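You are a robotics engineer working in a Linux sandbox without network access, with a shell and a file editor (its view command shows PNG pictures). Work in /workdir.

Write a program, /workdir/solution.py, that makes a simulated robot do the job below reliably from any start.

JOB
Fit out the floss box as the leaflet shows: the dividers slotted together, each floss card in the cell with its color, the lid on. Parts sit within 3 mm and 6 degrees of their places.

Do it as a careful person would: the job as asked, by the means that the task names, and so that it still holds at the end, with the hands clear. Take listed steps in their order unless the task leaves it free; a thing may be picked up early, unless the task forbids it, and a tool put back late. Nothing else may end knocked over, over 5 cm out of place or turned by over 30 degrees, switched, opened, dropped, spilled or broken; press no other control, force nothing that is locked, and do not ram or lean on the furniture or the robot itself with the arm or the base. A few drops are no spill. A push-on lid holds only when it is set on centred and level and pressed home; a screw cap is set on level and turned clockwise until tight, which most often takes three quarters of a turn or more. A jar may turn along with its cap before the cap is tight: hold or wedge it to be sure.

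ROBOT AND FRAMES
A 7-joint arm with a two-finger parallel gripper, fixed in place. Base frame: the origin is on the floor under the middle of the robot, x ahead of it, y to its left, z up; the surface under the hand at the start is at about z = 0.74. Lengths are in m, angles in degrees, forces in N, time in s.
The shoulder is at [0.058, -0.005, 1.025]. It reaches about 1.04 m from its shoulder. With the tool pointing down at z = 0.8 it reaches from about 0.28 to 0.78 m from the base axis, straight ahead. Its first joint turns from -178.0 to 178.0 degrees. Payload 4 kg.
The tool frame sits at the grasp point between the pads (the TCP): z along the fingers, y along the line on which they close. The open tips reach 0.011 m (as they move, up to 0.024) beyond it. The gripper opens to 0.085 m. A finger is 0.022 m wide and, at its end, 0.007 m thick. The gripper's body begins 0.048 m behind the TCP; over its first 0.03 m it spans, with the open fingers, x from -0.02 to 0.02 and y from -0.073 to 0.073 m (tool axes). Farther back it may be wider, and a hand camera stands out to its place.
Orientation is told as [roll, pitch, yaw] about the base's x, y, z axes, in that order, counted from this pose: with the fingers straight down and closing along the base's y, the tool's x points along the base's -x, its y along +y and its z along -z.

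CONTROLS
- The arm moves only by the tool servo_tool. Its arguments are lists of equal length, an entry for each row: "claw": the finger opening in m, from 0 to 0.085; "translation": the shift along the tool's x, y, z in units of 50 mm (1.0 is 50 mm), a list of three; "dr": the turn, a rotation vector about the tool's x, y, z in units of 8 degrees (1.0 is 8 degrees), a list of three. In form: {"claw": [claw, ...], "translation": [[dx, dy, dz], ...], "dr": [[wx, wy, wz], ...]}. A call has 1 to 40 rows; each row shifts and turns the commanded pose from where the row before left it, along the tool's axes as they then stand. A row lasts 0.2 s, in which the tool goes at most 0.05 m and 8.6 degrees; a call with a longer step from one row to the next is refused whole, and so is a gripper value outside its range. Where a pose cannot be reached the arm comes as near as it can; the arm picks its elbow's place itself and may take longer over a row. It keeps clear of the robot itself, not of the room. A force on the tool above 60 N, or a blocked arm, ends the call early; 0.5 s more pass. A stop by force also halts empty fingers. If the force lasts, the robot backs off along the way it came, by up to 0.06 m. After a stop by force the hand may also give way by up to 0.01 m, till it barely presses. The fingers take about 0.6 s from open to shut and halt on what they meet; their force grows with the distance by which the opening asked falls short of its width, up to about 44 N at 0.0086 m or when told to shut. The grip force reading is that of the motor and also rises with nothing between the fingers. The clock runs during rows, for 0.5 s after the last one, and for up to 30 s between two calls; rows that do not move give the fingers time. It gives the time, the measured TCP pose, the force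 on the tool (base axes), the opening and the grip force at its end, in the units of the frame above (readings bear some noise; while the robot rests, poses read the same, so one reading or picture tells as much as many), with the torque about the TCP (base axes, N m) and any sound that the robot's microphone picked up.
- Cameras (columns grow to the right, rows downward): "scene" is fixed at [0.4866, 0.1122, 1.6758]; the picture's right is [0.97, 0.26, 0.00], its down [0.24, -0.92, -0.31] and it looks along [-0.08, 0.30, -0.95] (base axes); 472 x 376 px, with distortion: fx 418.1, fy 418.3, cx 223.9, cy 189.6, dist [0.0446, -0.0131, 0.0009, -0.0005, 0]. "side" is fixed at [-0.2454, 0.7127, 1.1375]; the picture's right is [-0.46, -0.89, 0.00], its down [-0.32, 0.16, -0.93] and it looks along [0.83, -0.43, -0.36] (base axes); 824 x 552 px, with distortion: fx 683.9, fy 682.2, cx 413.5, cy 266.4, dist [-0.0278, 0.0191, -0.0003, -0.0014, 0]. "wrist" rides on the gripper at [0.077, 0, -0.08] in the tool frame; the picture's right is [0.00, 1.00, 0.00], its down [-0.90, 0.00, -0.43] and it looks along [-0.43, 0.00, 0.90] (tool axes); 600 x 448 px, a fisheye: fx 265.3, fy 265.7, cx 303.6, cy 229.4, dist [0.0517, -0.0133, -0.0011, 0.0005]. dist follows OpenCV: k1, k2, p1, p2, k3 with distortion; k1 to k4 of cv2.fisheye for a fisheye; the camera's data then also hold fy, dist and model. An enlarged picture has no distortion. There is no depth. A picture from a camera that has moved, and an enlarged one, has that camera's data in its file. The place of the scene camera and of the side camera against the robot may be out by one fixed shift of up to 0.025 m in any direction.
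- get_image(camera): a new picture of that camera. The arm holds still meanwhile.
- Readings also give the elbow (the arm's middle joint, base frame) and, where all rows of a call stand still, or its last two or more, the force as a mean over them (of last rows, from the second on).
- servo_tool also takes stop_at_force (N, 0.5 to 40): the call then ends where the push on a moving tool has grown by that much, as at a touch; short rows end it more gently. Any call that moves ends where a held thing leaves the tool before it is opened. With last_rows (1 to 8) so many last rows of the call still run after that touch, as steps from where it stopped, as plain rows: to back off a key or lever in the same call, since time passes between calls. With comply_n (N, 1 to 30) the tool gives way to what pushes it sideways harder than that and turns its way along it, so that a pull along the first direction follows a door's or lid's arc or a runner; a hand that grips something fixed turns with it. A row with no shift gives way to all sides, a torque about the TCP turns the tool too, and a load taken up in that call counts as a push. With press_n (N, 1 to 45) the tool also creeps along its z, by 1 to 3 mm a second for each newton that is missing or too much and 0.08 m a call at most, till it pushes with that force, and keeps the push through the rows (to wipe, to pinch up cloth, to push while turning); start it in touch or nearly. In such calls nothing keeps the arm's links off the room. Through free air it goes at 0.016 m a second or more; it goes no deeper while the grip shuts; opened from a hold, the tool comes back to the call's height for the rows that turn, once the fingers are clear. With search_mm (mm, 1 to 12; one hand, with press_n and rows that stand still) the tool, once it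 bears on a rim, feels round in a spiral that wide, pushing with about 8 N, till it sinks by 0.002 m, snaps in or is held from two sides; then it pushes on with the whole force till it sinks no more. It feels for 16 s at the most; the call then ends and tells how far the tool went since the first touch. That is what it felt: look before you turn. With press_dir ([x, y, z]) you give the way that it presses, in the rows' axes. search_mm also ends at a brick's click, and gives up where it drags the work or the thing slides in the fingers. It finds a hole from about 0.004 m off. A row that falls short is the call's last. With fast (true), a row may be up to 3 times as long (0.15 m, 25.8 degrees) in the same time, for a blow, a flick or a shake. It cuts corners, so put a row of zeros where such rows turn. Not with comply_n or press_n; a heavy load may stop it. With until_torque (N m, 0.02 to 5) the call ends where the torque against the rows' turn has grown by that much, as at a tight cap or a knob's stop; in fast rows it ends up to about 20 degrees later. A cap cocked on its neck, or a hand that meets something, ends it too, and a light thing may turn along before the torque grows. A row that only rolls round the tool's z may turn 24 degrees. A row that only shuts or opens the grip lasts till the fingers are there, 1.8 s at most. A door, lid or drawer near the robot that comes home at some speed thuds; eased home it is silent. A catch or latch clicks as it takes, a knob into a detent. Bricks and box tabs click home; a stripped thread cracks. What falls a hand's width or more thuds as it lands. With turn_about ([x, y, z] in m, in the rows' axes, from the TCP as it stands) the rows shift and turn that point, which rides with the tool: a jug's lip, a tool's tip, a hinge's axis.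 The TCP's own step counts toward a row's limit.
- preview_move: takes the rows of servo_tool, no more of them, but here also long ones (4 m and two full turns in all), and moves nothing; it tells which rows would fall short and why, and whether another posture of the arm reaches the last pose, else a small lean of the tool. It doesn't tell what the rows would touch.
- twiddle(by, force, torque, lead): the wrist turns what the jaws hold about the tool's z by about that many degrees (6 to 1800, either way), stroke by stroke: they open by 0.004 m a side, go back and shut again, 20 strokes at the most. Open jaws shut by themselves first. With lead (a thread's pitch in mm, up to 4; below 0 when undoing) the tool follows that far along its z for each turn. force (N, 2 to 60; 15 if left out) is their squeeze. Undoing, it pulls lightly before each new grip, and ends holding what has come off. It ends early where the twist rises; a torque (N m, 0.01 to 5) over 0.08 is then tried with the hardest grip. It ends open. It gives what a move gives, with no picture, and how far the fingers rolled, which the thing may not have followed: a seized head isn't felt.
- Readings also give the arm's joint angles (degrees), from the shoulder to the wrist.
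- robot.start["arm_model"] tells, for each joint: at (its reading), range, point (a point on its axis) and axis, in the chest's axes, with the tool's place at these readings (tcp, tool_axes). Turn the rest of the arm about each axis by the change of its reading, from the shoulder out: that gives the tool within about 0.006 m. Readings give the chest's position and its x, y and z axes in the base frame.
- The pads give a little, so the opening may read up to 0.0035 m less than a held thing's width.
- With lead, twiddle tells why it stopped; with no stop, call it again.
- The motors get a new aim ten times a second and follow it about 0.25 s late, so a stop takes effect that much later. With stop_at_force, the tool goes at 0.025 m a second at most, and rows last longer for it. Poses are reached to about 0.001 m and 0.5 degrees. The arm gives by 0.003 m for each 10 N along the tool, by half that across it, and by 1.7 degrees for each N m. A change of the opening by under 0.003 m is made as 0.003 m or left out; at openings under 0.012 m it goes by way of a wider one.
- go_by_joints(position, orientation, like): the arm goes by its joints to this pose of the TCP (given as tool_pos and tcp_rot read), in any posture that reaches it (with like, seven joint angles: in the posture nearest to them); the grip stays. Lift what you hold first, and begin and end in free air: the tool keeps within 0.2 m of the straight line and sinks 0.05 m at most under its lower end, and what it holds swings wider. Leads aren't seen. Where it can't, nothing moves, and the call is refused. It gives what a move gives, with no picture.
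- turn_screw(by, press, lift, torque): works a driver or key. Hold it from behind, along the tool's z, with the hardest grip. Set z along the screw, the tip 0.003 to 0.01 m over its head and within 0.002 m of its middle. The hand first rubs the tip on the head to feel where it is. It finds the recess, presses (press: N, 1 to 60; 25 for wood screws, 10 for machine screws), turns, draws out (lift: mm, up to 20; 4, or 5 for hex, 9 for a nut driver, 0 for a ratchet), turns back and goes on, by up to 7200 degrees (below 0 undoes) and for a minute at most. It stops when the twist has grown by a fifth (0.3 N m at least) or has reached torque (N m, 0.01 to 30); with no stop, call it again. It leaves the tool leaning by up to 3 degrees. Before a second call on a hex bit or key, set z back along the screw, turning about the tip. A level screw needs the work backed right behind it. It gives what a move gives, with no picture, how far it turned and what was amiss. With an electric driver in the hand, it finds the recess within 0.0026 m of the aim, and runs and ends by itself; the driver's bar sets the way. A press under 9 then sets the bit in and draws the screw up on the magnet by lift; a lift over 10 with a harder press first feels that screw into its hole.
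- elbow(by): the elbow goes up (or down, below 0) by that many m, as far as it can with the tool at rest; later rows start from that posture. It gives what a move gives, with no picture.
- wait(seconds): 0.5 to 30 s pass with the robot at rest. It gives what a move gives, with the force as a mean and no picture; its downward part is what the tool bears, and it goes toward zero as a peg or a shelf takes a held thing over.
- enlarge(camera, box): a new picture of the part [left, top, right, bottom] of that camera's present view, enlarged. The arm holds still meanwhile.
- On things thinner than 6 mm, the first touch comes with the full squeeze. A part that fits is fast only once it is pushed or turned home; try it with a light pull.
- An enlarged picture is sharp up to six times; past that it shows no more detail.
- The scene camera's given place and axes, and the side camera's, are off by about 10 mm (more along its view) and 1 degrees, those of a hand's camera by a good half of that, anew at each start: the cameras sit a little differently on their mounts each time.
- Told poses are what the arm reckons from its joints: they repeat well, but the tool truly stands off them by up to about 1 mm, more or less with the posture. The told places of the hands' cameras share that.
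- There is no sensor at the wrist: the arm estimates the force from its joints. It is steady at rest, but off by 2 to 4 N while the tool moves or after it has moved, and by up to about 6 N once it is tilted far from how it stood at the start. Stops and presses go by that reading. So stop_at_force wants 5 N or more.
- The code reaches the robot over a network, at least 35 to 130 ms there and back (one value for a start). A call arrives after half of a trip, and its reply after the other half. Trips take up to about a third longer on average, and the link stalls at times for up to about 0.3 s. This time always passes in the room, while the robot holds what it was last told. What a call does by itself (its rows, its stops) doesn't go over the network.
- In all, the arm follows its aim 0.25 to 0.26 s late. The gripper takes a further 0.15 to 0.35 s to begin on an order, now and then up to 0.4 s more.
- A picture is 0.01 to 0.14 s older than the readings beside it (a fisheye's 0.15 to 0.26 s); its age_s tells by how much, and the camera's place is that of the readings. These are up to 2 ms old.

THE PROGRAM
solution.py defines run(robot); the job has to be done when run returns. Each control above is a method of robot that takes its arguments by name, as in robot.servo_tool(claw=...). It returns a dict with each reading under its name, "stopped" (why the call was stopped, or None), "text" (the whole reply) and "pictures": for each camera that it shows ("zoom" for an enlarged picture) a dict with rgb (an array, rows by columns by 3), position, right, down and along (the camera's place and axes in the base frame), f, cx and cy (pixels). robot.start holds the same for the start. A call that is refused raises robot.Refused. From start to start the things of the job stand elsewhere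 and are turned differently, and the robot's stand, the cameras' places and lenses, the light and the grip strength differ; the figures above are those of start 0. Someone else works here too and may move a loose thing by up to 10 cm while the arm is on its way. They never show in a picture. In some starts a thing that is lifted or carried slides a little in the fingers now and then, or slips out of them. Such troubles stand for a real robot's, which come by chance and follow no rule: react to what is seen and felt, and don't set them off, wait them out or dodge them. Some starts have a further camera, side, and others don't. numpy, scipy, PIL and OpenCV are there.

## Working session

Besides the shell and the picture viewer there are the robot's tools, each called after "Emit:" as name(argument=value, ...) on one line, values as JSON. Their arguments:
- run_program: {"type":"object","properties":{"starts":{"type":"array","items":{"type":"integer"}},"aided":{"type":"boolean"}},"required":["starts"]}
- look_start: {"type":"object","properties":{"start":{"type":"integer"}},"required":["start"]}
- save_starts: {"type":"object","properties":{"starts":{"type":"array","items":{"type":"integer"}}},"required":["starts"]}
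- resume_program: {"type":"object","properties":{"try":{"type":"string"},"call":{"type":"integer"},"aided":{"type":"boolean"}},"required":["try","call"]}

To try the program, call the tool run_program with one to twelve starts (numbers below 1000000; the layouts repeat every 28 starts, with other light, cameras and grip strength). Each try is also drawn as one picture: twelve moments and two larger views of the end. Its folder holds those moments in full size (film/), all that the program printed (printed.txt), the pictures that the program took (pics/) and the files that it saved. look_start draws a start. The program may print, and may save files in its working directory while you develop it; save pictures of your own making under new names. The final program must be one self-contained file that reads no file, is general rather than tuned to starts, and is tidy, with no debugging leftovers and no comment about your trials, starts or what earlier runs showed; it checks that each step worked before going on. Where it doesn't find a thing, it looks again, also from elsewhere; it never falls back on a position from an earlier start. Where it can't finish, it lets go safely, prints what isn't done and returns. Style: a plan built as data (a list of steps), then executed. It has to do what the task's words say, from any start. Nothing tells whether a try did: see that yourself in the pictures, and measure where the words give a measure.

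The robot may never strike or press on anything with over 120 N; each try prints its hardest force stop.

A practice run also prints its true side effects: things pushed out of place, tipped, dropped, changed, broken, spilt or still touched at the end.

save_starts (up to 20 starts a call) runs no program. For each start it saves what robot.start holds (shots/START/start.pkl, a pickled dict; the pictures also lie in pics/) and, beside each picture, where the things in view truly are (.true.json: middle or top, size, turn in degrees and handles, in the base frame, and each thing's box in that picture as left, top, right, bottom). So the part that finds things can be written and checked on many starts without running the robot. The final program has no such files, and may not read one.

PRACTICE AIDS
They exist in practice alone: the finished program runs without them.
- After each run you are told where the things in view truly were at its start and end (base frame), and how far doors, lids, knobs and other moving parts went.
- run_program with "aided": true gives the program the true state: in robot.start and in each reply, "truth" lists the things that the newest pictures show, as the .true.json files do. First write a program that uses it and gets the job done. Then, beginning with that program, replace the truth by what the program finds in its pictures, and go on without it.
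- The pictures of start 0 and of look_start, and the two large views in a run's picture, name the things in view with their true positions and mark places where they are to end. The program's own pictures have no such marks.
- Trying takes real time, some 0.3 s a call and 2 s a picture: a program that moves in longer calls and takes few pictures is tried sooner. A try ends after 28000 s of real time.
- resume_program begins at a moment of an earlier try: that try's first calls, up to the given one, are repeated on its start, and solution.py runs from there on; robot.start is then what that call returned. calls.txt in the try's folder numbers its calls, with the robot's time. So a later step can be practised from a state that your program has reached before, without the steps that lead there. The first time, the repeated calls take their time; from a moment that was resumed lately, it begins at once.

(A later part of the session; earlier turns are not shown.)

```bash
cd /workdir && wc -l src/* && cat src/e_job.py
```

```text
  301 src/a_base.py
  211 src/b_shapes.py
  339 src/c_fit.py
  387 src/d_bench.py
  562 src/e_job.py
   25 src/f_plan.py
 1825 total


# ---------------------------------------------------------------- ways to take hold

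LEANS = (0, 6, -6, 12, -12, 20, -20)
STEEPEST = 50


class Grasp:
    """The hand enters at one pose, open by one of claws, and shuts at another; the thing then has the pose hold in it.

    The fingertips may rest on something by graze.
    """

    def __init__(self, cost, tool, hold, width, claws, entry=None, graze=0.0):
        self.cost, self.tool, self.hold, self.width, self.claws, self.graze = cost, tool, hold, width, claws, graze
        self.entry = tool if entry is None else entry
        self.claw = claws[0]


def lowest(shape, frame):
    return carry(frame, shape.corners)[:, 2].min()


def face_grasps(shape, frame, holds):
    """Grips by the faces at an edge. The hand may stand more upright than the part, which the fingers then raise."""
    foot = lowest(shape, frame)
    for twin, (rank, (x, z, direction, depth)), lean, less in itertools.product(
            shape.twins, enumerate(holds), LEANS, (0, 1.5, 3)):
        edge = pose((x, 0, z), (0, direction + lean, 0)) @ DOWN
        into = pose((0, 0, depth - less - 8 * abs(np.sin(np.radians(lean))) - tip_of(shape.thick)))
        aligned, cost, hold = frame @ twin @ edge, 8 * rank + abs(lean) + 4 * less ** 2, inv(edge @ into)
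        slope = np.degrees(np.arctan2(aligned[2, 1], -aligned[2, 2]))
        side = np.sign(slope)
        if abs(slope) <= STEEPEST:
            yield Grasp(cost, aligned @ into, hold, shape.thick, (16, 12, shape.thick + 5))
        elif abs(slope) < 105 and not less:
            scoop = aligned @ pose(turn=(slope - side * STEEPEST, 0, 0)) @ pose((0, 3 * side, 2.5))
            yield Grasp(cost + 30, scoop @ into, hold, shape.thick, (shape.thick + 15,), graze=1.2)
        if 3 < abs(slope) < 25:
            upright, height = aligned @ pose(turn=(slope, 0, 0)), aligned[2, 3] - foot
            angle = np.radians(slope)
            stood = upright @ pose((0, 0.75 * height * np.tan(angle), height - height / np.cos(angle)))
            for aside in (0, 1.5, 3, 4.5):
                entry = upright @ pose((0, side * aside, 0)) @ into
                yield Grasp(cost + aside, stood @ into, hold, shape.thick, (16, 13, 10, 8), entry, graze=less / 3)


def top_grasps(shape, frame):
    return face_grasps(shape, frame, shape.holds)


def pinch_grasps(shape, frame):
    """Grips across a part from over one of its faces."""
    for twin, (rank, (x, z, direction, width)), turn, lean, less in itertools.product(
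            shape.twins[:2], enumerate(shape.pinches), (0, 180), (0, 12, -12, 25, -25), (-1.5, 0)):
        lift = less + 11 * abs(np.sin(np.radians(lean)))
        grip = (pose((x, lift - shape.high[1], z), (-90, 0, 0)) @ level(0, 0, 0, direction + turn) @
                pose(turn=(0, lean, 0)) @ DOWN @ pose((0, 0, -tip_of(width))))
        low_ends = carry(grip, np.array([(-6 * np.sign(lean), side * (width / 2 - 2), tip_of(width)) for side in (1, -1)]))
        if not lean or max(shape.room(np.eye(4), end[None] * (1, 0, 1)) for end in low_ends) < 0.5:
            claws = (width + 16, width + 11, width + 7, width + 4)
            yield Grasp(8 * rank + abs(lean) + 10 * less, frame @ twin @ grip, inv(grip), width, claws, graze=2.8)


def pushes(shape, frame):
    """Ways to push a part by an edge with shut fingers: (cost, the tool's first pose, level direction)."""
    skin = carry(frame, shape.skin)
    for axis, sign, turn, aside, deeper in itertools.product(
            (0, 1, 2), (1, -1), (0, 90, 180, 270), (0, 5, -5, 12, -12), (2, 0, -1.5)):
        if abs(frame[2, axis]) < 0.75:
            track = level(*carry(frame, shape.middle[None])[0], np.degrees(np.arctan2(*sign * frame[1::-1, axis])))
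            along, across = (7, 11) if turn % 180 else (11, 7)
            points = carry(inv(track), skin)
            points = points[abs(points[:, 1] - aside) < across]
            rear = points[points[:, 0] < points[:, 0].min(initial=0) + 1.5]
            for tips in {rear[:, 2].min(), max(rear[:, 2].min(), rear[:, 2].max() - 4)} if len(rear) else ():
                tool = track @ level(rear[0, 0] - along - 4, aside, tips - deeper + tip_of(0), turn) @ DOWN
                for skew in (0, 25, -25):
                    yield 3 * abs(aside) - 5 * deeper + abs(skew), tool, (track @ level(0, 0, 0, skew))[:3, 0]


def misfit(thing, seat):
    """How far a thing's middle is from its place, and by how much it is turned."""
    middle = pose(thing.shape.middle)
    misses = [inv(seat @ middle) @ thing.pose @ twin @ middle for twin in thing.shape.twins]
    return norm(misses[0][:3, 3]), min(norm(turn_of(miss)) for miss in misses)


# ---------------------------------------------------------------- the work

FUSS, PATIENCE = 1600, 2500  # seconds after which leaning cards are left as they are, and the work as well


class Job(Bench):
    def within_reach(self, tool):
        return (180 - tilt_of(tool) < STEEPEST + 6 and self.arm.twist(tool) < 150 and
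                self.arm.reaches(tool) and self.arm.reaches(raised(tool, 55)))

    def room(self, tool, claw, cloud):
        """How far the hand stays from the points and from the table."""
        hand = hand_shape(claw)
        return min(hand.room(tool, cloud), lowest(hand, tool) - self.box.pose[2, 3] + TABLE_UNDER_FLOOR)

    def choose(self, thing, grasps, without=None, suits=bool):
        """The cheapest grasp that the arm reaches and that suits, the roomier the better; misses vary the choice."""
        others, own = self.cloud(thing.middle, 130, thing, without), carry(thing.pose, thing.shape.skin)
        grasps = [grasp for grasp in grasps if self.within_reach(grasp.tool)]
        for grasp, luck in zip(grasps, np.random.default_rng(thing.missed).random(len(grasps))):
            grasp.cost += self.arm.twist(grasp.tool) / 30 + 12 * min(thing.missed, 2) * luck
        best = None
        for grasp in sorted(grasps, key=lambda grasp: grasp.cost):
            if best and best.cost <= grasp.cost:
                break
            entry, tool = (frame @ pose((0, 0, -grasp.graze)) for frame in (grasp.entry, grasp.tool))
            if self.room(tool, grasp.width, others) > 0.3:
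                room, grasp.claw = max((min(self.room(entry, claw, others), self.room(tool, claw, others),
                                            self.room(grasp.entry, claw, own), 2.2), claw) for claw in grasp.claws)
                grasp.cost += 20 * (2.2 - room)
                if room > 0.3 and not (best and best.cost <= grasp.cost) and suits(grasp):
                    best = grasp
        return best

    def touch(self, goal):
        """Go gently to a pose; meeting something just short of it will do."""
        self.arm.move(goal, step=5, stop_at_force=8, rest=1)
        if norm((self.arm.tool - goal)[:3, 3]) > 2.8:
            raise Trouble("something is in the fingers' way")

    def take(self, thing, grasp):
        thing.missed += 1
        self.travel(grasp.entry @ pose((0, 0, -22)), gap=5, claw=grasp.claw)
        self.touch(grasp.entry)
        if grasp.entry is not grasp.tool:
            self.move(grasp.tool, step=3, rest=1)
        aside = (inv(self.arm.tool) @ grasp.tool)[0, 3]
        width = self.arm.grip(0)
        square = grasp.width < 10 and tilt_of(grasp.tool) > 155  # the pads lie flat on the faces at once
        if not max(0.7, grasp.width - 5) < width < grasp.width + (1.1 if square else 6):
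            thing.astray = True
            raise Trouble(f"the fingers missed the {thing.name}")
        self.held, self.hold, thing.missed = thing, pose((aside, 0, 0)) @ grasp.hold, 0
        self.check_hold()

    def let_go(self, by=4.0):
        """Open a little and draw the fingers straight back."""
        if self.held:
            self.held.pose = self.arm.tool @ self.hold
        self.held = None
        self.arm.grip(self.arm.width + by)
        self.arm.move(self.arm.aim @ pose((0, 0, -16)), step=4, rest=0)

    def has_tipped(self, card):
        """Look between the open fingers, whether the card leans on one of them."""
        upright = level(*card.middle - (0, 0, CARD.height / 2), bearing_of(card.pose))
        frames = grid(upright, (0, 6, 0), 0.2, [level(0, 0, 0, yaw) for yaw in range(-6, 7)])
        best = frames[flange_contrast(frames, self.eye.zoom(card.middle, 30), card.colours[1]).argmax()]
        ends = carry(inv(self.arm.tool) @ best, np.array([(x, 0, CARD.height) for x in (-11, 11)]))[:, 1]
        return abs(ends).max() > self.arm.width / 2 - 2.25

    def let_stand(self, place):
        """Let go of a card. It may rock and tip against a finger; then it is gripped, hung straight and let go anew."""
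        card, self.held = self.held, None
        card.pose, top = place, carry(place, CARD.middle[None])[0, 2] + CARD.height / 2
        above = lowest(hand_shape(8), self.arm.aim) - top
        tool = self.roomy(raised(self.arm.aim, -6 - above), 8, card)
        self.arm.grip(8)
        self.arm.move(tool, step=1.5, rest=4)
        for _ in range(8 if lowest(hand_shape(8), tool) < top - 3.5 else 0):
            if not self.has_tipped(card):
                break
            caught = self.arm.grip(0) > 0.7
            if caught:
                self.arm.move(raised(tool, 2), tool, step=1.5, rest=1)
            self.arm.move(claw=8, rest=6)
            if not caught:
                break
        self.arm.move(self.arm.aim @ pose((0, 0, -8)), step=2, rest=0)

    def measure_hold(self):
        """See how the held part sits in the fingers; it may have slid."""
        self.check_hold()
        part = self.held
        view = self.eye.zoom(part.middle, 12 + part.shape.high[0])
        shape, along, turn = (HELD_CARD, 1, 6) if part.shape is CARD else (part.shape, 3, 8)
        for spread in ((along, 0.6, 4, 0.5, turn, 0.5), (8, 0.6, 10, 0.5, 25, 0.5)):
            frame, quality = fit(shape, part.pose, [view], spread, self.screens(part), rounds=5)
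            if quality > 0.6:
                part.pose, self.hold = frame, inv(self.arm.tool) @ frame
                return
        raise Trouble(f"the {part.name} sits askew in the fingers")

    def roomy(self, tool, claw, *without):
        """The tool's pose raised a little, and so far that the fingers can open."""
        cloud = self.cloud(tool[:3, 3], 90, *without)
        return raised(tool, next((h for h in np.arange(0.8, 8, 0.2) if self.room(raised(tool, h), claw, cloud) > 0.8), 8))

    def lower(self, place):
        """Lower the held thing to a place, as far as the fingers have room; tells whether it got there."""
        tool = self.roomy(place @ inv(self.hold), max(11, self.arm.width + 4))
        for height, step in ((3, 4), (0, 1)):
            stop = self.arm.move(raised(tool, height), step=step, stop_at_force=7, rest=1)
            self.check_hold()
            if stop and self.held.shape is not CARD:  # a card's slanted corner only eases the box aside
                break
        return self.arm.tool[2, 3] < tool[2, 3] + 1.5

    def ease_in(self, seat):
        """Work a strip into its grooves in small loops; tells whether neither end stayed on the rim and turned it."""
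        loops = [seat @ level(1.8 * size * np.cos(k), 1.2 * size * np.sin(k), BOX.high[2] - 0.3 - k / 9) @ inv(self.hold)
                 for k, size in enumerate(np.sin(np.linspace(0, np.pi, 30)))]
        before = self.hold
        self.move(raised(loops[0], 2.5), step=4, rest=0)
        self.arm.move(*loops, step=2, stop_at_force=9, rest=1)
        self.measure_hold()
        return norm(turn_of(inv(before) @ self.hold)) < 2

    def sink(self, seat):
        """Lower a part into its seat, or else set it level: lifted while wedged, it would take the box along."""
        if self.lower(seat):
            return True
        self.measure_hold()
        height = (self.held.middle - seat[:3, 3] - self.held.shape.middle)[2]
        self.arm.move(raised(seat, height + 2) @ inv(self.hold), step=2, stop_at_force=12, rest=1)
        return False

    def handy(self, shape, place, hold, lift):
        """Of the poses that look the same, the one that suits the wrist best."""
        return min((place @ twin for twin in shape.twins[:2]), key=lambda frame:
                   self.arm.twist(frame @ inv(hold)) + 360 * (not self.arm.reaches(raised(frame @ inv(hold), lift))))

    def bring(self, thing, measure):
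        """Hold the thing just over its seat, lined up by what the camera sees there; gives the seat's pose."""
        for _ in range(4):
            lift = self.cloud(self.box.middle, 70)[:, 2].max() + 6 - (self.box.pose @ thing.seat)[2, 3]
            seat = self.handy(thing.shape, self.box.pose @ thing.seat, self.hold, lift)
            self.travel(raised(seat, lift) @ inv(self.hold), gap=5)
            before = self.box.pose
            if self.check_box(self.eye.zoom(self.box.middle, 85)):
                measure()
                seat = self.box.pose @ inv(before) @ seat
                self.move(raised(seat, lift) @ inv(self.hold), step=10, rest=1)
                return seat
        raise Trouble("the box does not stay in its place")

    # ---- what can be done with a part in the hand

    def insert(self, part):
        """Put it in its seat; one that is nearly there already is only set straight."""
        shift, turn = misfit(part, self.box.pose @ part.seat)
        seat = min((self.box.pose @ part.seat @ twin for twin in part.shape.twins),
                   key=lambda frame: norm(turn_of(inv(frame) @ part.pose)))
        if not (shift < (4 if part.shape is CARD else 16) and turn < 15 and self.sink(seat)):
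            for _ in range(3):
                seat = self.bring(part, self.measure_hold)
                if (part.shape is CARD or self.ease_in(seat)) and self.sink(seat):
                    break
            else:
                raise Trouble(f"the {part.name} does not go in")
        self.let_stand(seat) if part.shape is CARD else self.let_go()
        part.pose = seat

    def shelves(self, part):
        """Places on the lid where a part's upper edge stands out so that a finger gets under it, best first.

        Last come the same places with the part slanted over the lid's edge, where the arm reaches farther.
        """
        shape, cloud, options = part.shape, self.cloud(self.lid.middle, 150, part), []
        lying = pose((0, min(13, 0.44 * shape.height) - shape.height, shape.high[1]), (-90, 0, 0))
        for (k, half), along in itertools.product(enumerate(LID.high[[1, 0, 1, 0]]), (0, 18, -18)):
            edge = self.lid.pose @ level(0, 0, 33, 90 * k) @ level(along, half, 0)
            grasp = self.choose(Thing(part.name, shape, edge @ lying), top_grasps(shape, edge @ lying), without=part)
            if grasp and shape.room(raised(edge @ lying, 3), cloud) > 1:
                options.append((-grasp.cost - abs(along), edge))
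        return [edge @ pose(turn=(slant, 0, 0)) @ lying @ twin
                for slant in (0, -6, -12) for _, edge in apart(options, -1) for twin in shape.twins]

    def free_spots(self, thing):
        """Places on the felt, and for a part also on the mat; the freest and nearest first."""
        grounds = self.trays + [self.mat] * bool(self.mat and thing is not self.lid)
        spots = np.vstack([grid(ground.pose, (*(ground.shape.high[:2] - 50), 0), 10, [np.eye(4)])[:, :3, 3]
                           for ground in grounds])
        free = cdist(spots[:, :2], points_of(self.things(), self.box.middle, 600)[::7, :2]).min(1)
        far = norm(spots - self.arm.tool[:3, 3], axis=1) + norm(spots[:, :2], axis=1)
        return spots[np.argsort(far / 20 - np.minimum(free, 70))]

    def put_down(self, thing, suits=np.any):
        """Put it on a free spot. Held from above it is pressed upright, else laid as flat as the hand allows."""
        spots, upright, face = self.free_spots(thing), tilt_of(DOWN @ self.hold) < 35, (DOWN @ self.hold)[:3, 1]
        if upright:
            attitudes = [level(0, 0, 0, yaw_of(DOWN @ self.hold)) @ inv(self.hold)]
        elif self.arm.width < 10:
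            attitudes = [pose(turn=(roll, 0, 0)) @ DOWN for roll in (STEEPEST, -STEEPEST)]
        else:  # quite flat, it may also lie on empty rails
            attitudes = [pose(turn=np.degrees(np.cross(face, (0, 0, np.sign(face[2]))))) @ DOWN]
            spots = np.vstack([spots, spots + (0, 0, RAILS[CARD].high[2])])
        for spot in spots:
            cloud, beyond = self.cloud(spot, 160), level(*spot[:2] * 0.02 * (not upright), 0)
            for turn, attitude in itertools.product((0, 45, -45, 90, -90, 135, -135), attitudes):
                tool = level(0, 0, 0, self.arm.easy_yaw(spot) + turn) @ attitude
                tool[:3, 3] += spot - carry(tool @ self.hold, thing.shape.middle[None])[0]
                tool = raised(tool, spot[2] - lowest(thing.shape, tool @ self.hold))
                place = tool @ self.hold
                if (self.within_reach(beyond @ tool) and thing.shape.room(raised(place, 5), cloud) > 3 and
                        self.room(raised(tool, 5), self.arm.width + 10, cloud) > 3 and suits(place)):
                    return self.set_down(thing, tool, upright)
        raise Trouble(f"there is no room to put the {thing.name} down")

    def set_down(self, thing, tool, upright):
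        self.travel(raised(tool, 18))
        self.arm.move(raised(tool, -12), step=2, stop_at_force=12 if thing.shape in (COMB, DIVIDER) else 7, rest=1)
        self.check_hold()
        self.let_stand(tool @ self.hold) if upright and thing.shape is CARD else self.let_go(10)
        thing.pose, thing.astray = tool @ self.hold, not upright

    # ---- ways to get a part nearer to its seat; each tells whether it could be tried

    def by_top(self, part):
        """Take it by its upper edge. The camera cannot tell how a long part sits that the fingers have raised."""
        def reaches_seat(grasp):
            seat = self.handy(part.shape, self.box.pose @ part.seat, grasp.hold, 45)
            return self.arm.reaches(raised(seat, 45) @ inv(grasp.hold))

        grasps = functools.partial(top_grasps, part.shape, part.pose)
        grasp = self.choose(part, grasps())
        if grasp and not reaches_seat(grasp):
            grasp = self.choose(part, grasps(), suits=reaches_seat) or grasp
        if grasp:
            standing = part.pose[2, 2] > 0.95 or part.shape is CARD
            self.take(part, grasp)
            self.insert(part) if standing else self.put_down(part)
        return grasp

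    def by_pinch(self, part):
        """Take it across where it lies flat, and lay it on the lid with its upper edge standing out.

        Where the wrist cannot turn so far, it is first laid down another way round.
        """
        easiest = self.choose(part, pinch_grasps(part.shape, part.pose))
        if not easiest:
            return None
        self.find_lid()
        shelves, cloud = self.shelves(part), self.cloud(self.lid.middle, 200, part)

        def shelf(grasp):
            return [place for place in shelves for tool in [place @ inv(grasp.hold)]
                    if self.within_reach(tool) and self.room(raised(tool, 4), grasp.width + 8, cloud) > 1.5]

        def to_shelf(frame):
            return self.choose(Thing(part.name, part.shape, frame), pinch_grasps(part.shape, frame), part, shelf)

        grasp = self.choose(part, pinch_grasps(part.shape, part.pose), suits=shelf)
        self.take(part, grasp or easiest)
        if grasp:
            place = shelf(grasp)[0]
            self.travel(raised(place, 15) @ inv(self.hold))
            self.lower(place)
            self.let_go(8)
        else:
            self.put_down(part, to_shelf)
        return True

    def by_other_edge(self, part):
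        grasp = self.choose(part, face_grasps(part.shape, part.pose, part.shape.spare_holds))
        if grasp:
            self.take(part, grasp)
            self.put_down(part)
        return grasp

    def push(self, part):
        """Push a part that the fingers cannot get at to where they can, or at least elsewhere."""
        shape, cloud, own = part.shape, self.cloud(part.middle, 260, part), carry(part.pose, part.shape.skin)
        snug = min(0.5, shape.room(raised(part.pose, 1.5), cloud)) - 1
        luck, options, ends = np.random.default_rng(part.pushed).random, [], {}
        for cost, tool, way in pushes(shape, part.pose):
            if not self.within_reach(tool) or self.room(tool, 0, own) < 1 or self.room(raised(tool, 0.7), 0, cloud) < 0.2:
                continue
            for length in (10, 20, 30, *range(45, 190, 15)):
                end, last = pose(length * way) @ part.pose, pose((length + 4) * way) @ tool
                if (shape.room(raised(end, 1.5), cloud) < snug or self.room(raised(last, 0.7), 0, cloud) < 0.2 or
                        not self.arm.reaches(last) or self.inland(part.middle + length * way) < 10):
                    break
                key = (length, *np.round(way, 3))
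                if key not in ends:
                    ends[key] = self.choose(Thing(part.name, shape, end), pinch_grasps(shape, end), without=part)
                worth = ends[key].cost + length / 2 if ends[key] else 300 + abs(length - 30)
                options.append((cost + worth + 30 * min(part.pushed, 3) * luck(), tool, last, end))
        part.missed, part.pushed = 0, part.pushed + 1
        if not options:
            return False
        _, tool, last, end = min(options, key=lambda option: option[0])
        self.travel(raised(tool, 15), claw=0)
        self.touch(tool)
        part.astray = True
        self.arm.move(last, step=5, stop_at_force=10, rest=1)
        part.pose = pose(self.arm.tool[:3, 3] - last[:3, 3]) @ end
        self.arm.move(pose((tool - last)[:3, 3] * 2 / norm((tool - last)[:3, 3])) @ self.arm.aim, rest=0)
        return True

    def tip_over(self, card):
        """Where no finger gets between a leaning card and the next, draw its top the other way under the shut fingers."""
        seat = self.handy(CARD, self.box.pose @ card.seat, DOWN, 60)
        _, aside, height = max(carry(inv(seat) @ card.pose, np.array([(0, 0, 0), (0, 0, CARD.height)])), key=lambda p: p[2])
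        tool = seat @ level(0, aside - 4 * np.sign(aside), height + tip_of(0)) @ DOWN
        self.travel(raised(tool, 8), gap=5, claw=0)
        self.arm.move(raised(tool, -1.5), step=1, stop_at_force=8, rest=1)
        end = self.arm.aim @ pose((0, -aside - 2 * np.sign(aside), 0))
        self.arm.move(end, raised(end, 6), step=1.5, rest=0)
        return True

    def make_room(self, part):
        """Take a part of its kind that stands in the way out of the box; it goes back in when the box is looked over."""
        own = KDTree(carry(part.pose, part.shape.skin))
        near = [(own.query(carry(other.pose, other.shape.skin))[0].min(), k) for k, other in enumerate(self.parts)
                if other is not part and other.shape is part.shape and self.by_seat(other)]
        for other in (self.parts[k] for distance, k in sorted(near) if distance < (5 if part.shape is CARD else 18)):
            self.locate(other)
            grasp = self.choose(other, top_grasps(other.shape, other.pose))
            if grasp:
                self.take(other, grasp)
                self.put_down(other)
                part.astray = True
                return True
        return False

    # ---- the steps

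    def sits(self, thing):
        """Whether a thing is in its seat, with a margin for what the camera can tell. Only a card can lean far there."""
        shift, turn = misfit(thing, self.box.pose @ thing.seat)
        return shift < 2.3 and turn < (4.8 if thing.shape is CARD else 7)

    def leans(self, part):
        """Whether a part is a card that is down in its cell, but not straight."""
        shift, turn = misfit(part, self.box.pose @ part.seat)
        return part.shape is CARD and shift < 4.5 and turn < 26 and not self.sits(part)

    def persist(self, action, tries):
        """Repeat an action till it tells that all is well; gives the number of tries before that one."""
        trouble = "it does not stay in its place"
        for tried in range(tries):
            if self.arm.reading["time"] > PATIENCE:
                raise Trouble("it takes too long")
            try:
                if action(tried):
                    return tried
            except (Trouble, self.arm.robot.Refused) as setback:
                print(f"Setback: {setback}.")
                trouble = setback
                self.free_hand()
        raise Trouble(trouble)

    def free_hand(self):
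        """Put down what is held; else open the fingers and draw them back."""
        try:
            if self.held:
                return self.put_down(self.held)
        except Trouble as trouble:
            print(f"Letting go: {trouble}.")
        self.let_go(8)

    def settle(self, part):
        """Work a part into its seat from however it stands or lies; tells whether it was there already."""

        def attempt(tried):
            self.locate(part)
            if self.sits(part) or self.leans(part) and (tried > 6 or self.arm.reading["time"] > FUSS):
                return True
            ways = ([self.by_top, self.tip_over] if self.leans(part) else
                    [self.by_top, self.by_pinch, self.by_other_edge, self.make_room, self.push])
            if not any(way(part) for way in (ways if part.missed < 3 else ways[::-1])):
                raise Trouble(f"there is no room to take the {part.name}")
            return False

        return self.persist(attempt, 30) == 0

    def survey(self):
        self.persist(self.measure_box, 4)
        self.persist(self.find_kit, 4)

    def fit_in(self, seats):
        """Fill each seat with the nearest free part of its name; the far seats first, to carry nothing over the rest."""
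        def free(name):
            return [part for part in self.parts if part.name == name and part.seat is None]

        source = np.mean([part.middle for name, _ in seats for part in free(name)], 0) - self.box.middle
        for name, seat in sorted(seats, key=lambda entry: source @ (self.box.pose @ entry[1])[:3, 3]):
            part = min(free(name), key=lambda part: norm(part.middle - self.box.middle))
            part.seat = seat
            self.settle(part)
        self.look_over(part.shape)

    def look_over(self, *shapes):
        """Go through the parts of those shapes in the box till none of them needs setting straight."""
        for _ in range(8):
            if all([self.settle(part) for part in self.parts if part.seat is not None and part.shape in shapes]):
                return

    def knob_grasps(self):
        """Grips on the knob, the better the less they turn the wrist both here and over the box."""
        for yaw, lean in itertools.product(range(0, 360, 15), (0, 6, 12, 18, -6, -12, -18)):
            grip = level(0, 0, 40, yaw) @ pose(turn=(0, lean, 0)) @ DOWN @ pose((0, 0, -tip_of(19)))
            seat = self.handy(LID, self.box.pose @ LID_SEAT, inv(grip), 40)
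            yield Grasp(abs(lean) + self.arm.twist(seat @ grip) / 40, self.lid.pose @ grip, inv(grip), 19, (36,))

    def take_lid(self):
        grasp = self.choose(self.lid, self.knob_grasps())
        if not grasp:
            raise Trouble("the lid's knob is out of reach")
        self.take(self.lid, grasp)

    def measure_lid(self):
        """See how the lid hangs in the fingers. Its tilt cannot be told, so one that has slid needs a fresh grip."""
        frame, quality = fit(LID, self.lid.pose, [self.eye.zoom(self.lid.middle, 90)], (3, 3, 2, 0.4, 0.4, 15),
                             rounds=5, tries=1500)
        slide = inv(self.lid.pose) @ frame
        if quality < 0.45 or norm(slide[:2, 3]) > 2.5 or norm(turn_of(slide)) > 4:
            raise Trouble("the lid has slid in the fingers")
        self.lid.pose, self.hold = frame, inv(self.arm.tool) @ frame

    def press_lid(self):
        """Lower the lid over the rim and press it home."""
        home = self.bring(self.lid, self.measure_lid) @ inv(self.hold)
        self.move(raised(home, 13), step=6)
        self.move(raised(home, 12), step=1)
        if not self.arm.move(raised(home, 3), step=1, stop_at_force=7, rest=1):
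            self.arm.move(raised(home, -12), step=1, stop_at_force=14, rest=1)
        self.check_hold()
        if self.arm.tool[2, 3] > home[2, 3] + 2.5:
            raise Trouble("the lid does not go on")
        self.let_go(14)

    def tipped_cards(self):
        return [part for part in self.parts if part.shape is CARD and self.look_in_box(part) and not self.sits(part)]

    def close_box(self):
        """Put the lid on. It comes off again if it sits askew, or if a card is seen to have tipped under it."""
        self.lid.seat, tries = LID_SEAT, 16

        def attempt(tried):
            self.find_lid()
            if not self.in_box(self.lid):
                self.look_over(COMB, DIVIDER, *[CARD] * bool(tried))
                self.take_lid()
                self.press_lid()
                return False
            seen = self.lid.pose
            if self.check_box(self.glance(LID, seen)):
                self.lid.pose = seen
            if self.sits(self.lid) and (not self.tipped_cards() or tried > tries - 4 or self.arm.reading["time"] > FUSS):
                return True
            self.take_lid()
            self.put_down(self.lid)
            return False

        self.persist(attempt, tries)
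        crooked = [part.name for part in self.parts if not self.sits(part)]
        if crooked:
            raise Trouble(f"not straight in the closed box: {', '.join(crooked)}")

    def stand_clear(self):
        self.arm.move(raised(self.arm.aim, max(0, TABLE + 200 - self.arm.aim[2, 3])))
```

```bash
cd /workdir && for s in 14 11; do echo "=== $s"; grep -v "^    move\|^  view\|^ part " runs/064_start$s/log.txt | cut -c1-190 | tail -62; cat runs/064_start$s/printed.txt | tail -12 | cut -c1-200; done
```

```text
=== 14
=== tab divider call 149 cpu 43
 take tab divider w4 lean 0 cost 1 claw 16 scoop False
  DROP at row 1 of 8 call 157 [613.7 260.4 827.3]
TROUBLE the tab divider slipped out
 search tab divider 2 v49 at [613.7 261.1] 0.00 0.33/0.52 0.36/0.41 0.36/0.42 0.35/0.42 [610.8 260.5 769.4] y-134.5 t5.6 ERR none near
 search tab divider 2 v52 at [613.7 261.1] 0.00 0.39/0.23 0.30/0.48 0.31/0.41 0.38/0.13 [611.8 262.  774. ] y-133.7 t9.3 ERR none near
 UNWIND [-30.4, 49.0, -51.8, 91.7, 4.6, 41.4, 22.7]
 search tab divider 2 v55 at [723.7 261.1] 0.59 0.33/0.31 0.32/0.26 0.25/0.49 0.26/0.41 [662.8 324.1 788.2] y55.9 t157.1 ERR none near
  refit box v[56, 57, 58] q0.72 True [576.3 377.5 748.6] y-44.1 t0.0 d[ 0.5 -1.  -0. ][-0.  0. -0.] ERR[ 0.3 -1.5  0.1] ty-45.0 tt0
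 search tab divider 2 v58 at [668.7 356.4] 0.79 0.38/0.55 0.32/0.54 0.34/0.48 0.39/0.30* [650.9 341.8 740.6] y45.5 t21.7 ERR none near
 UNWIND [-17.1, 60.0, -57.5, 71.8, 18.4, 51.2, 11.8]
  refit box v[59, 60, 61] q0.79 True [576.3 378.7 748.6] y-44.1 t0.0 d[-0.9  0.8 -0. ][-0.  0.  0.] ERR[ 0.3 -0.3  0.1] ty-45.0 tt0
 search tab divider 2 v61 at [558.7 356.4] 0.76 0.32/0.64 0.32/0.56 0.30/0.56 0.30/0.55 [610.3 301.7 741.9] y45.7 t9.2 ERR none near
 take tab divider w4 lean 1 cost 1 claw 16 scoop False
TROUBLE the fingers missed the tab divider
  refit box v[64, 65, 66] q0.76 True [575.8 378.1 748.6] y-44.1 t0.0 d[ 0.  -0.8 -0. ][-0.  0. -0.] ERR[-0.2 -0.9  0.1] ty-45.0 tt0
 search tab divider 2 v66 at [609.3 300.6] 0.83 0.29/0.69 0.36/0.47* 0.29/0.63 0.30/0.58 [660.4 326.4 748.8] y45.5 t9.2 ERR none near
  refit box v[69, 70, 71] q0.75 True [575.7 378.  748.6] y-44.1 t0.0 d[ 0.  -0.1 -0. ][-0.  0. -0.] ERR[-0.3 -1.   0.1] ty-45.0 tt0
 search tab divider 2 v71 at [609.3 300.6] 0.71 0.35/0.51 0.38/0.25 0.40/0.16 0.34/0.32 [659.  325.  749.7] y45.5 t5.1 ERR none near
 UNWIND [-30.6, 57.9, -66.3, 88.9, 25.8, 45.4, 5.8]
 search tab divider 2 v76 at [719.3 300.6] 0.80 0.34/0.48* 0.34/0.48 0.33/0.41 0.32/0.41 [663.4 328.5 749.9] y45.5 t6.9 ERR none near
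  refit box v[79, 80, 81] q0.74 True [576.7 377.7 748.6] y-44.1 t0.0 d[ 0.9  0.5 -0. ][-0.   0.   0.1] ERR[ 0.7 -1.3  0.1] ty-45.0 tt0
 search tab divider 2 v81 at [664.3 395.9] 0.83 0.33/0.60 0.32/0.60* 0.50/0.00 0.49/0.00 [699.9 367.2 743. ] y45.6 t13.5 ERR none near
 UNWIND [-12.4, 61.1, -57.4, 68.3, 19.3, 52.3, 11.7]
  refit box v[84, 85, 86] q0.74 True [576.7 378.7 748.6] y-44.1 t0.0 d[-0.7  0.6  0. ][-0. -0. -0.] ERR[ 0.7 -0.3  0.1] ty-45.0 tt0
 search tab divider 2 v86 at [554.3 395.9] 0.80 0.37/0.38* 0.32/0.48 0.30/0.52 0.35/0.31 [610.8 301.9 743.8] y45.5 t1.0 ERR none near
 search tab divider 2 v91 at [499.3 300.6] 0.78 0.32/0.75 0.32/0.68 0.31/0.69 0.33/0.60 [608.7 301.6 744.4] y45.5 t6.6 ERR none near
 UNWIND [-36.3, 49.9, -65.8, 106.1, 17.5, 37.2, 13.4]
 search tab divider 2 v96 at [554.3 205.4] 0.95 0.36/0.71* 0.34/0.71 0.37/0.46 0.34/0.47 [634.  200.5 752.2] y45.6 t4.1 ERR[-0.9  1.7  2.2] ty-45.0 tt7
 take tab divider w4 lean 0 cost 4 claw 16 scoop True
  refit box v[99] q0.75 True [577.1 378.9 748.6] y-44.1 t0.0 d[0.2 0.5 0. ][ 0. -0.  0.] ERR[ 1.1 -0.1  0.1] ty-45.0 tt0
  refit tab divider v[100] q0.82 True [569.8 384.5 792.5] y-133.3 t0.2 d[-0.1  0.1 -1.1][-0.  -0.1  0.4] ERR[-0.2  0.5 -0.5] ty-44.0 tt0
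  refit tab divider v[101] q0.98 True [571.3 385.1 769.9] y-133.8 t0.0 d[-0.1  0.2  0.2][0.1 0.1 0.2] ERR[ 0.3  0.1 -0.1] ty-44.0 tt0
  refit box v[102] q0.76 True [576.8 379.  748.6] y-43.6 t0.0 d[-0.3 -0.1  0. ][-0.  -0.   0.5] ERR[0.8 0.  0.1] ty-44.0 tt0
  read tab divider v102 True q0.96 [-0.1  0.2  0. ] [ 0.1 -0.  -0.6] ERR[ 0.4 -0.1  0.6] ty-45.0 tt0
 settled tab divider False [0.2 0.6]
  refit box v[103] q0.77 True [576.8 379.  748.6] y-43.6 t0.0 d[0. 0. 0.][-0.  0. -0.] ERR[0.8 0.  0.1] ty-44.0 tt0
  read tab divider v103 True q0.97 [-0.2  0.1 -0. ] [ 0.   0.  -0.6] ERR[ 0.5 -0.1  0.6] ty-45.0 tt0
 settled tab divider True [0.2 0.6]
  refit box v[104] q0.75 True [576.9 379.1 748.6] y-43.6 t0.0 d[0.  0.1 0. ][-0.  0.  0.] ERR[0.9 0.1 0.1] ty-44.0 tt0
  read tab divider v104 True q0.68 [-0.5  0.4  0.5] [-0.5 -0.1 -2. ] ERR[  1.6  -3.4 -12.9] ty-44.0 tt15
 settled tab divider True [0.9 2. ]
===== cards call 308 cpu 369
=== red card call 308 cpu 369
 take red card w1.5 lean 0 cost 0 claw 16 scoop False
  DROP at row 7 of 11 call 316 [574.9 426.4 854.8]
TROUBLE the red card slipped out
  refit box v[107] q0.74 True [577.4 379.  748.6] y-43.6 t0.0 d[ 0.5  0.3 -0. ][ 0.  0. -0.] ERR[ 1.4 -0.   0.1] ty-44.0 tt0
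  read red card v107 False q0.07 [ 0.   1.  47.4] [   0.3    0.3 -179.7] ERR none near
  refit box v[108, 109, 110] q0.71 True [577.2 378.9 748.6] y-43.6 t0.0 d[-0.1 -0.2  0. ][ 0. -0. -0.] ERR[ 1.2 -0.1  0.1] ty-44.0 tt0
 search red card 6 v110 at [574.5 426.5] 1.13 0.45/0.74* 0.33/0.53 0.35/0.38 0.28/0.44 [557.4 444.1 742.9] y46.6 t14.9 ERR[ 0.3 -0.5 -0.3] ty-44.0 tt15
 take red card w1.5 lean 0 cost 0 claw 16 scoop True
  refit box v[113] q0.70 True [577.4 378.8 748.6] y-43.5 t0.0 d[0.3 0.2 0. ][ 0.  -0.   0.1] ERR[ 1.4 -0.2  0.1] ty-44.0 tt0
  refit red card v[114] q0.68 True [575.6 425.2 793.7] y-133.3 t0.2 d[0.  0.2 0.1][ 0.  -0.  -0.1] ERR[0.5 0.2 1.2] ty-43.0 tt2
  tipped red card +0/0.57/0 w8.1 v115
  refit box v[116] q0.75 True [577.2 378.8 748.6] y-43.6 t0.0 d[-0.1 -0.2  0. ][-0.  -0.  -0.1] ERR[ 1.2 -0.2  0.1] ty-44.0 tt0
  read red card v116 True q0.91 [ 0.  -0.2  0. ] [0. 0. 1.] ERR[ 0.2 -0.4  0.1] ty-43.0 tt0
 settled red card False [0.2 1. ]
  refit box v[117] q0.74 True [577.1 378.9 748.6] y-43.6 t0.0 d[-0.1  0.   0. ][-0. -0.  0.] ERR[ 1.1 -0.1  0.1] ty-44.0 tt0
  read red card v117 True q0.91 [ 0.  -0.2  0. ] [0. 0. 1.] ERR[ 0.1 -0.3  0.1] ty-43.0 tt0
 settled red card True [0.3 1. ]
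END cpu 383
Setback: the comb strip slipped out.
Setback: the fingers missed the comb strip.
Setback: the tab divider slipped out.
Setback: the tab divider slipped out.
Setback: the fingers missed the tab divider.
Setback: the red card slipped out.
The floss box is fitted out and closed.
=== 11
 take tab divider w4 lean 0 cost 1 claw 16 scoop False
  refit box v[79] q0.76 True [563.  347.4 748.7] y-25.1 t0.0 d[ 0.1  0.3 -0. ][0. 0. 0.] ERR[-0.   0.4  0.2] ty-25.0 tt0
  refit tab divider v[80] q0.86 True [539.4 358.7 779.9] y-114.9 t0.2 d[-0.6 -0.1  0.5][0.1 0.3 0.2] ERR[-0.5 -0.3 -0.1] ty-25.0 tt0
  refit tab divider v[81] q0.93 True [539.7 357.7 769.1] y-114.9 t0.2 d[-0.1 -0.   0.2][0.  0.  0.1] ERR[-0.2 -0.3  0.1] ty-25.0 tt0
  refit box v[82] q0.74 True [562.7 347.6 748.7] y-24.9 t0.0 d[-0.3  0.1  0. ][0.  0.  0.3] ERR[-0.3  0.6  0.2] ty-25.0 tt0
  read tab divider v82 True q0.94 [-0.2 -0.5  1.1] [-0.   0.1 -0.4] ERR[-0.1 -1.   1.8] ty-26.0 tt0
 settled tab divider False [1.2 0.4]
=== tab divider call 292 cpu 124
 take tab divider w4 lean 1 cost 1 claw 16 scoop False
  DROP at row 4 of 7 call 300 [556.  350.6 848.9]
TROUBLE the tab divider slipped out
  refit box v[85] q0.66 True [562.6 347.5 748.7] y-24.9 t0.0 d[-0.1 -0.2  0. ][ 0.  0. -0.] ERR[-0.4  0.5  0.2] ty-25.0 tt0
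  read tab divider v85 False q0.40 [ 1.2 -0.6 44.4] [  0.2  -0.  179.9] ERR none near
  refit box v[86, 87, 88] q0.62 True [562.6 347.3 748.7] y-24.9 t0.0 d[ 0.1 -0.2  0. ][-0.  0. -0.] ERR[-0.4  0.3  0.2] ty-25.0 tt0
 search tab divider 2 v88 at [556.  351.9] 1.41 0.51/0.52* 0.51/0.52 0.51/0.52 0.51/0.52 [581.7 299.1 774.6] y-121.7 t90.2 ERR[-0.4  0.1  0.5] ty-164.0 tt90
 lid [776.7 270.6 750.6] y45.2 t0.0 0.6545395851135254
 shelves tab divider call 316
 take tab divider w38 lean 0 cost -14 claw 54 scoop False
 shelf slant 12
 search tab divider 2 v93 at [724.9 296.8] 1.22 0.55/0.61* [738.9 282.9 785.1] y-134.7 t90.5 ERR[-0.6 -0.8 -0. ] ty-34.0 tt90
 take tab divider w4 lean 50 cost 49 claw 19 scoop False
 UNWIND [-3.0, 68.7, -50.9, 31.8, 21.0, 85.7, 5.5]
 put_down tab divider call 337
 set_down tab divider [611.7 440.8 798.4] [  0.   0.   0. -45.] True
 take tab divider w4 lean 0 cost 1 claw 16 scoop False
  refit box v[96] q0.74 True [562.7 347.7 748.7] y-24.9 t0.0 d[-0.   0.4  0. ][ 0.  0. -0.] ERR[-0.3 -0.3  0.2] ty-25.0 tt0
  refit tab divider v[97] q0.87 True [554.5 352.1 794. ] y-115.0 t0.7 d[-0.8 -0.4  0. ][-0.2  0.4  0.2] ERR[-0.4 -0.1  0. ] ty-25.0 tt1
  refit tab divider v[98] q0.90 True [555.4 351.1 770. ] y-115.0 t0.5 d[-0.7  0.1  0.5][ 0.   0.4 -0. ] ERR[0.4 1.  1. ] ty-25.0 tt1
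  refit box v[99] q0.71 True [562.4 347.4 748.7] y-24.7 t0.0 d[-0.2 -0.4  0. ][-0.   0.   0.2] ERR[0.4 0.4 0.2] ty-25.0 tt0
  read tab divider v99 True q0.98 [-0.2  0.2  0.4] [-0.4  1.  -0.1] ERR[0.4 0.2 1.1] ty-25.0 tt0
 settled tab divider False [0.5 1. ]
  refit box v[100] q0.73 True [562.2 347.3 748.7] y-24.7 t0.0 d[-0.2 -0.2  0. ][ 0.  0. -0.] ERR[0.2 0.3 0.2] ty-25.0 tt0
  read tab divider v100 True q0.96 [-0.3  0.3  0.2] [-0.2  0.9 -0.1] ERR[0.1 0.  0.9] ty-25.0 tt0
 settled tab divider True [0.4 0.9]
  refit box v[101] q0.76 True [562.3 347.4 748.7] y-24.7 t0.0 d[0.1 0.1 0. ][-0.  0.  0.] ERR[0.3 0.4 0.2] ty-25.0 tt0
  read tab divider v101 True q0.93 [-0.3 -0.6  1. ] [-0.7 -0.2 -0.3] ERR[-0.7 -0.5  0.7] ty-25.0 tt1
 settled tab divider True [1.1 0.8]
===== cards call 367 cpu 158
=== red card call 367 cpu 158
 take red card w1.5 lean 0 cost 0 claw 16 scoop False
  TILT c375 servo_tool c1 +0.3/2
  DROP at row 11 of 13 call 375 [544.4 389.7 851.3]
TROUBLE the red card slipped out
  refit box v[104] q0.76 True [562.4 347.2 748.7] y-24.6 t0.0 d[ 0.2 -0.1  0. ][-0.   0.   0.1] ERR[0.4 0.2 0.2] ty-25.0 tt0
  read red card v104 True q0.73 [ 0.  -2.8  0. ] [0. 0. 0.] ERR[ -1.5  -4.2 -11.8] ty-26.0 tt25
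 take red card w1.5 lean 0 cost 1 claw 16 scoop False
TROUBLE the fingers missed the red card
  refit box v[105] q0.78 True [562.4 347.4 748.7] y-24.6 t0.0 d[-0.   0.1  0. ][-0.  0.  0.] ERR[0.4 0.4 0.2] ty-25.0 tt0
  read red card v105 True q0.79 [ 0.  -2.5  0. ] [0.7 0.  1. ] ERR[ -1.4  -3.  -11.8] ty-24.0 tt25
 take red card w1.5 lean 1 cost 7 claw 16 scoop False
TROUBLE the fingers missed the red card
  refit box v[106] q0.78 True [562.4 347.2 748.7] y-24.6 t0.0 d[ 0.  -0.2  0. ][ 0.  0. -0.] ERR[0.4 0.2 0.2] ty-25.0 tt0
  read red card v106 True q0.79 [ 0.  -2.5  0. ] [0. 0. 1.] ERR[ -1.7  -3.1 -11.8] ty-24.0 tt25
 take red card w1.5 lean 0 cost 7 claw 16 scoop False
TROUBLE the fingers missed the red card
  refit box v[107] q0.77 True [562.4 347.3 748.7] y-24.7 t0.0 d[-0.   0.1  0. ][-0.  -0.  -0.1] ERR[0.4 0.3 0.2] ty-25.0 tt0
  read red card v107 True q0.78 [ 0.1 -2.   0. ] [0. 0. 2.] ERR[ -2.1  -3.7 -11.8] ty-23.0 tt25
 settled red card False [2. 2.]
  refit box v[108] q0.75 True [562.4 347.3 748.7] y-24.7 t0.0 d[ 0. -0.  0.][-0. -0. -0.] ERR[0.4 0.3 0.2] ty-25.0 tt0
  read red card v108 True q0.76 [ 0.1 -2.   0. ] [0. 0. 2.] ERR[ -2.1  -3.7 -11.8] ty-23.0 tt25
 settled red card True [2. 2.]
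END cpu 160
Setback: the views of the box do not agree.
Setback: the comb strip slipped out.
Setback: the fingers missed the comb strip.
Setback: the tab divider slipped out.
Setback: the tab divider slipped out.
Setback: the red card slipped out.
Setback: the fingers missed the red card.
Setback: the fingers missed the red card.
Setback: the fingers missed the red card.
The floss box is fitted out and closed.
```

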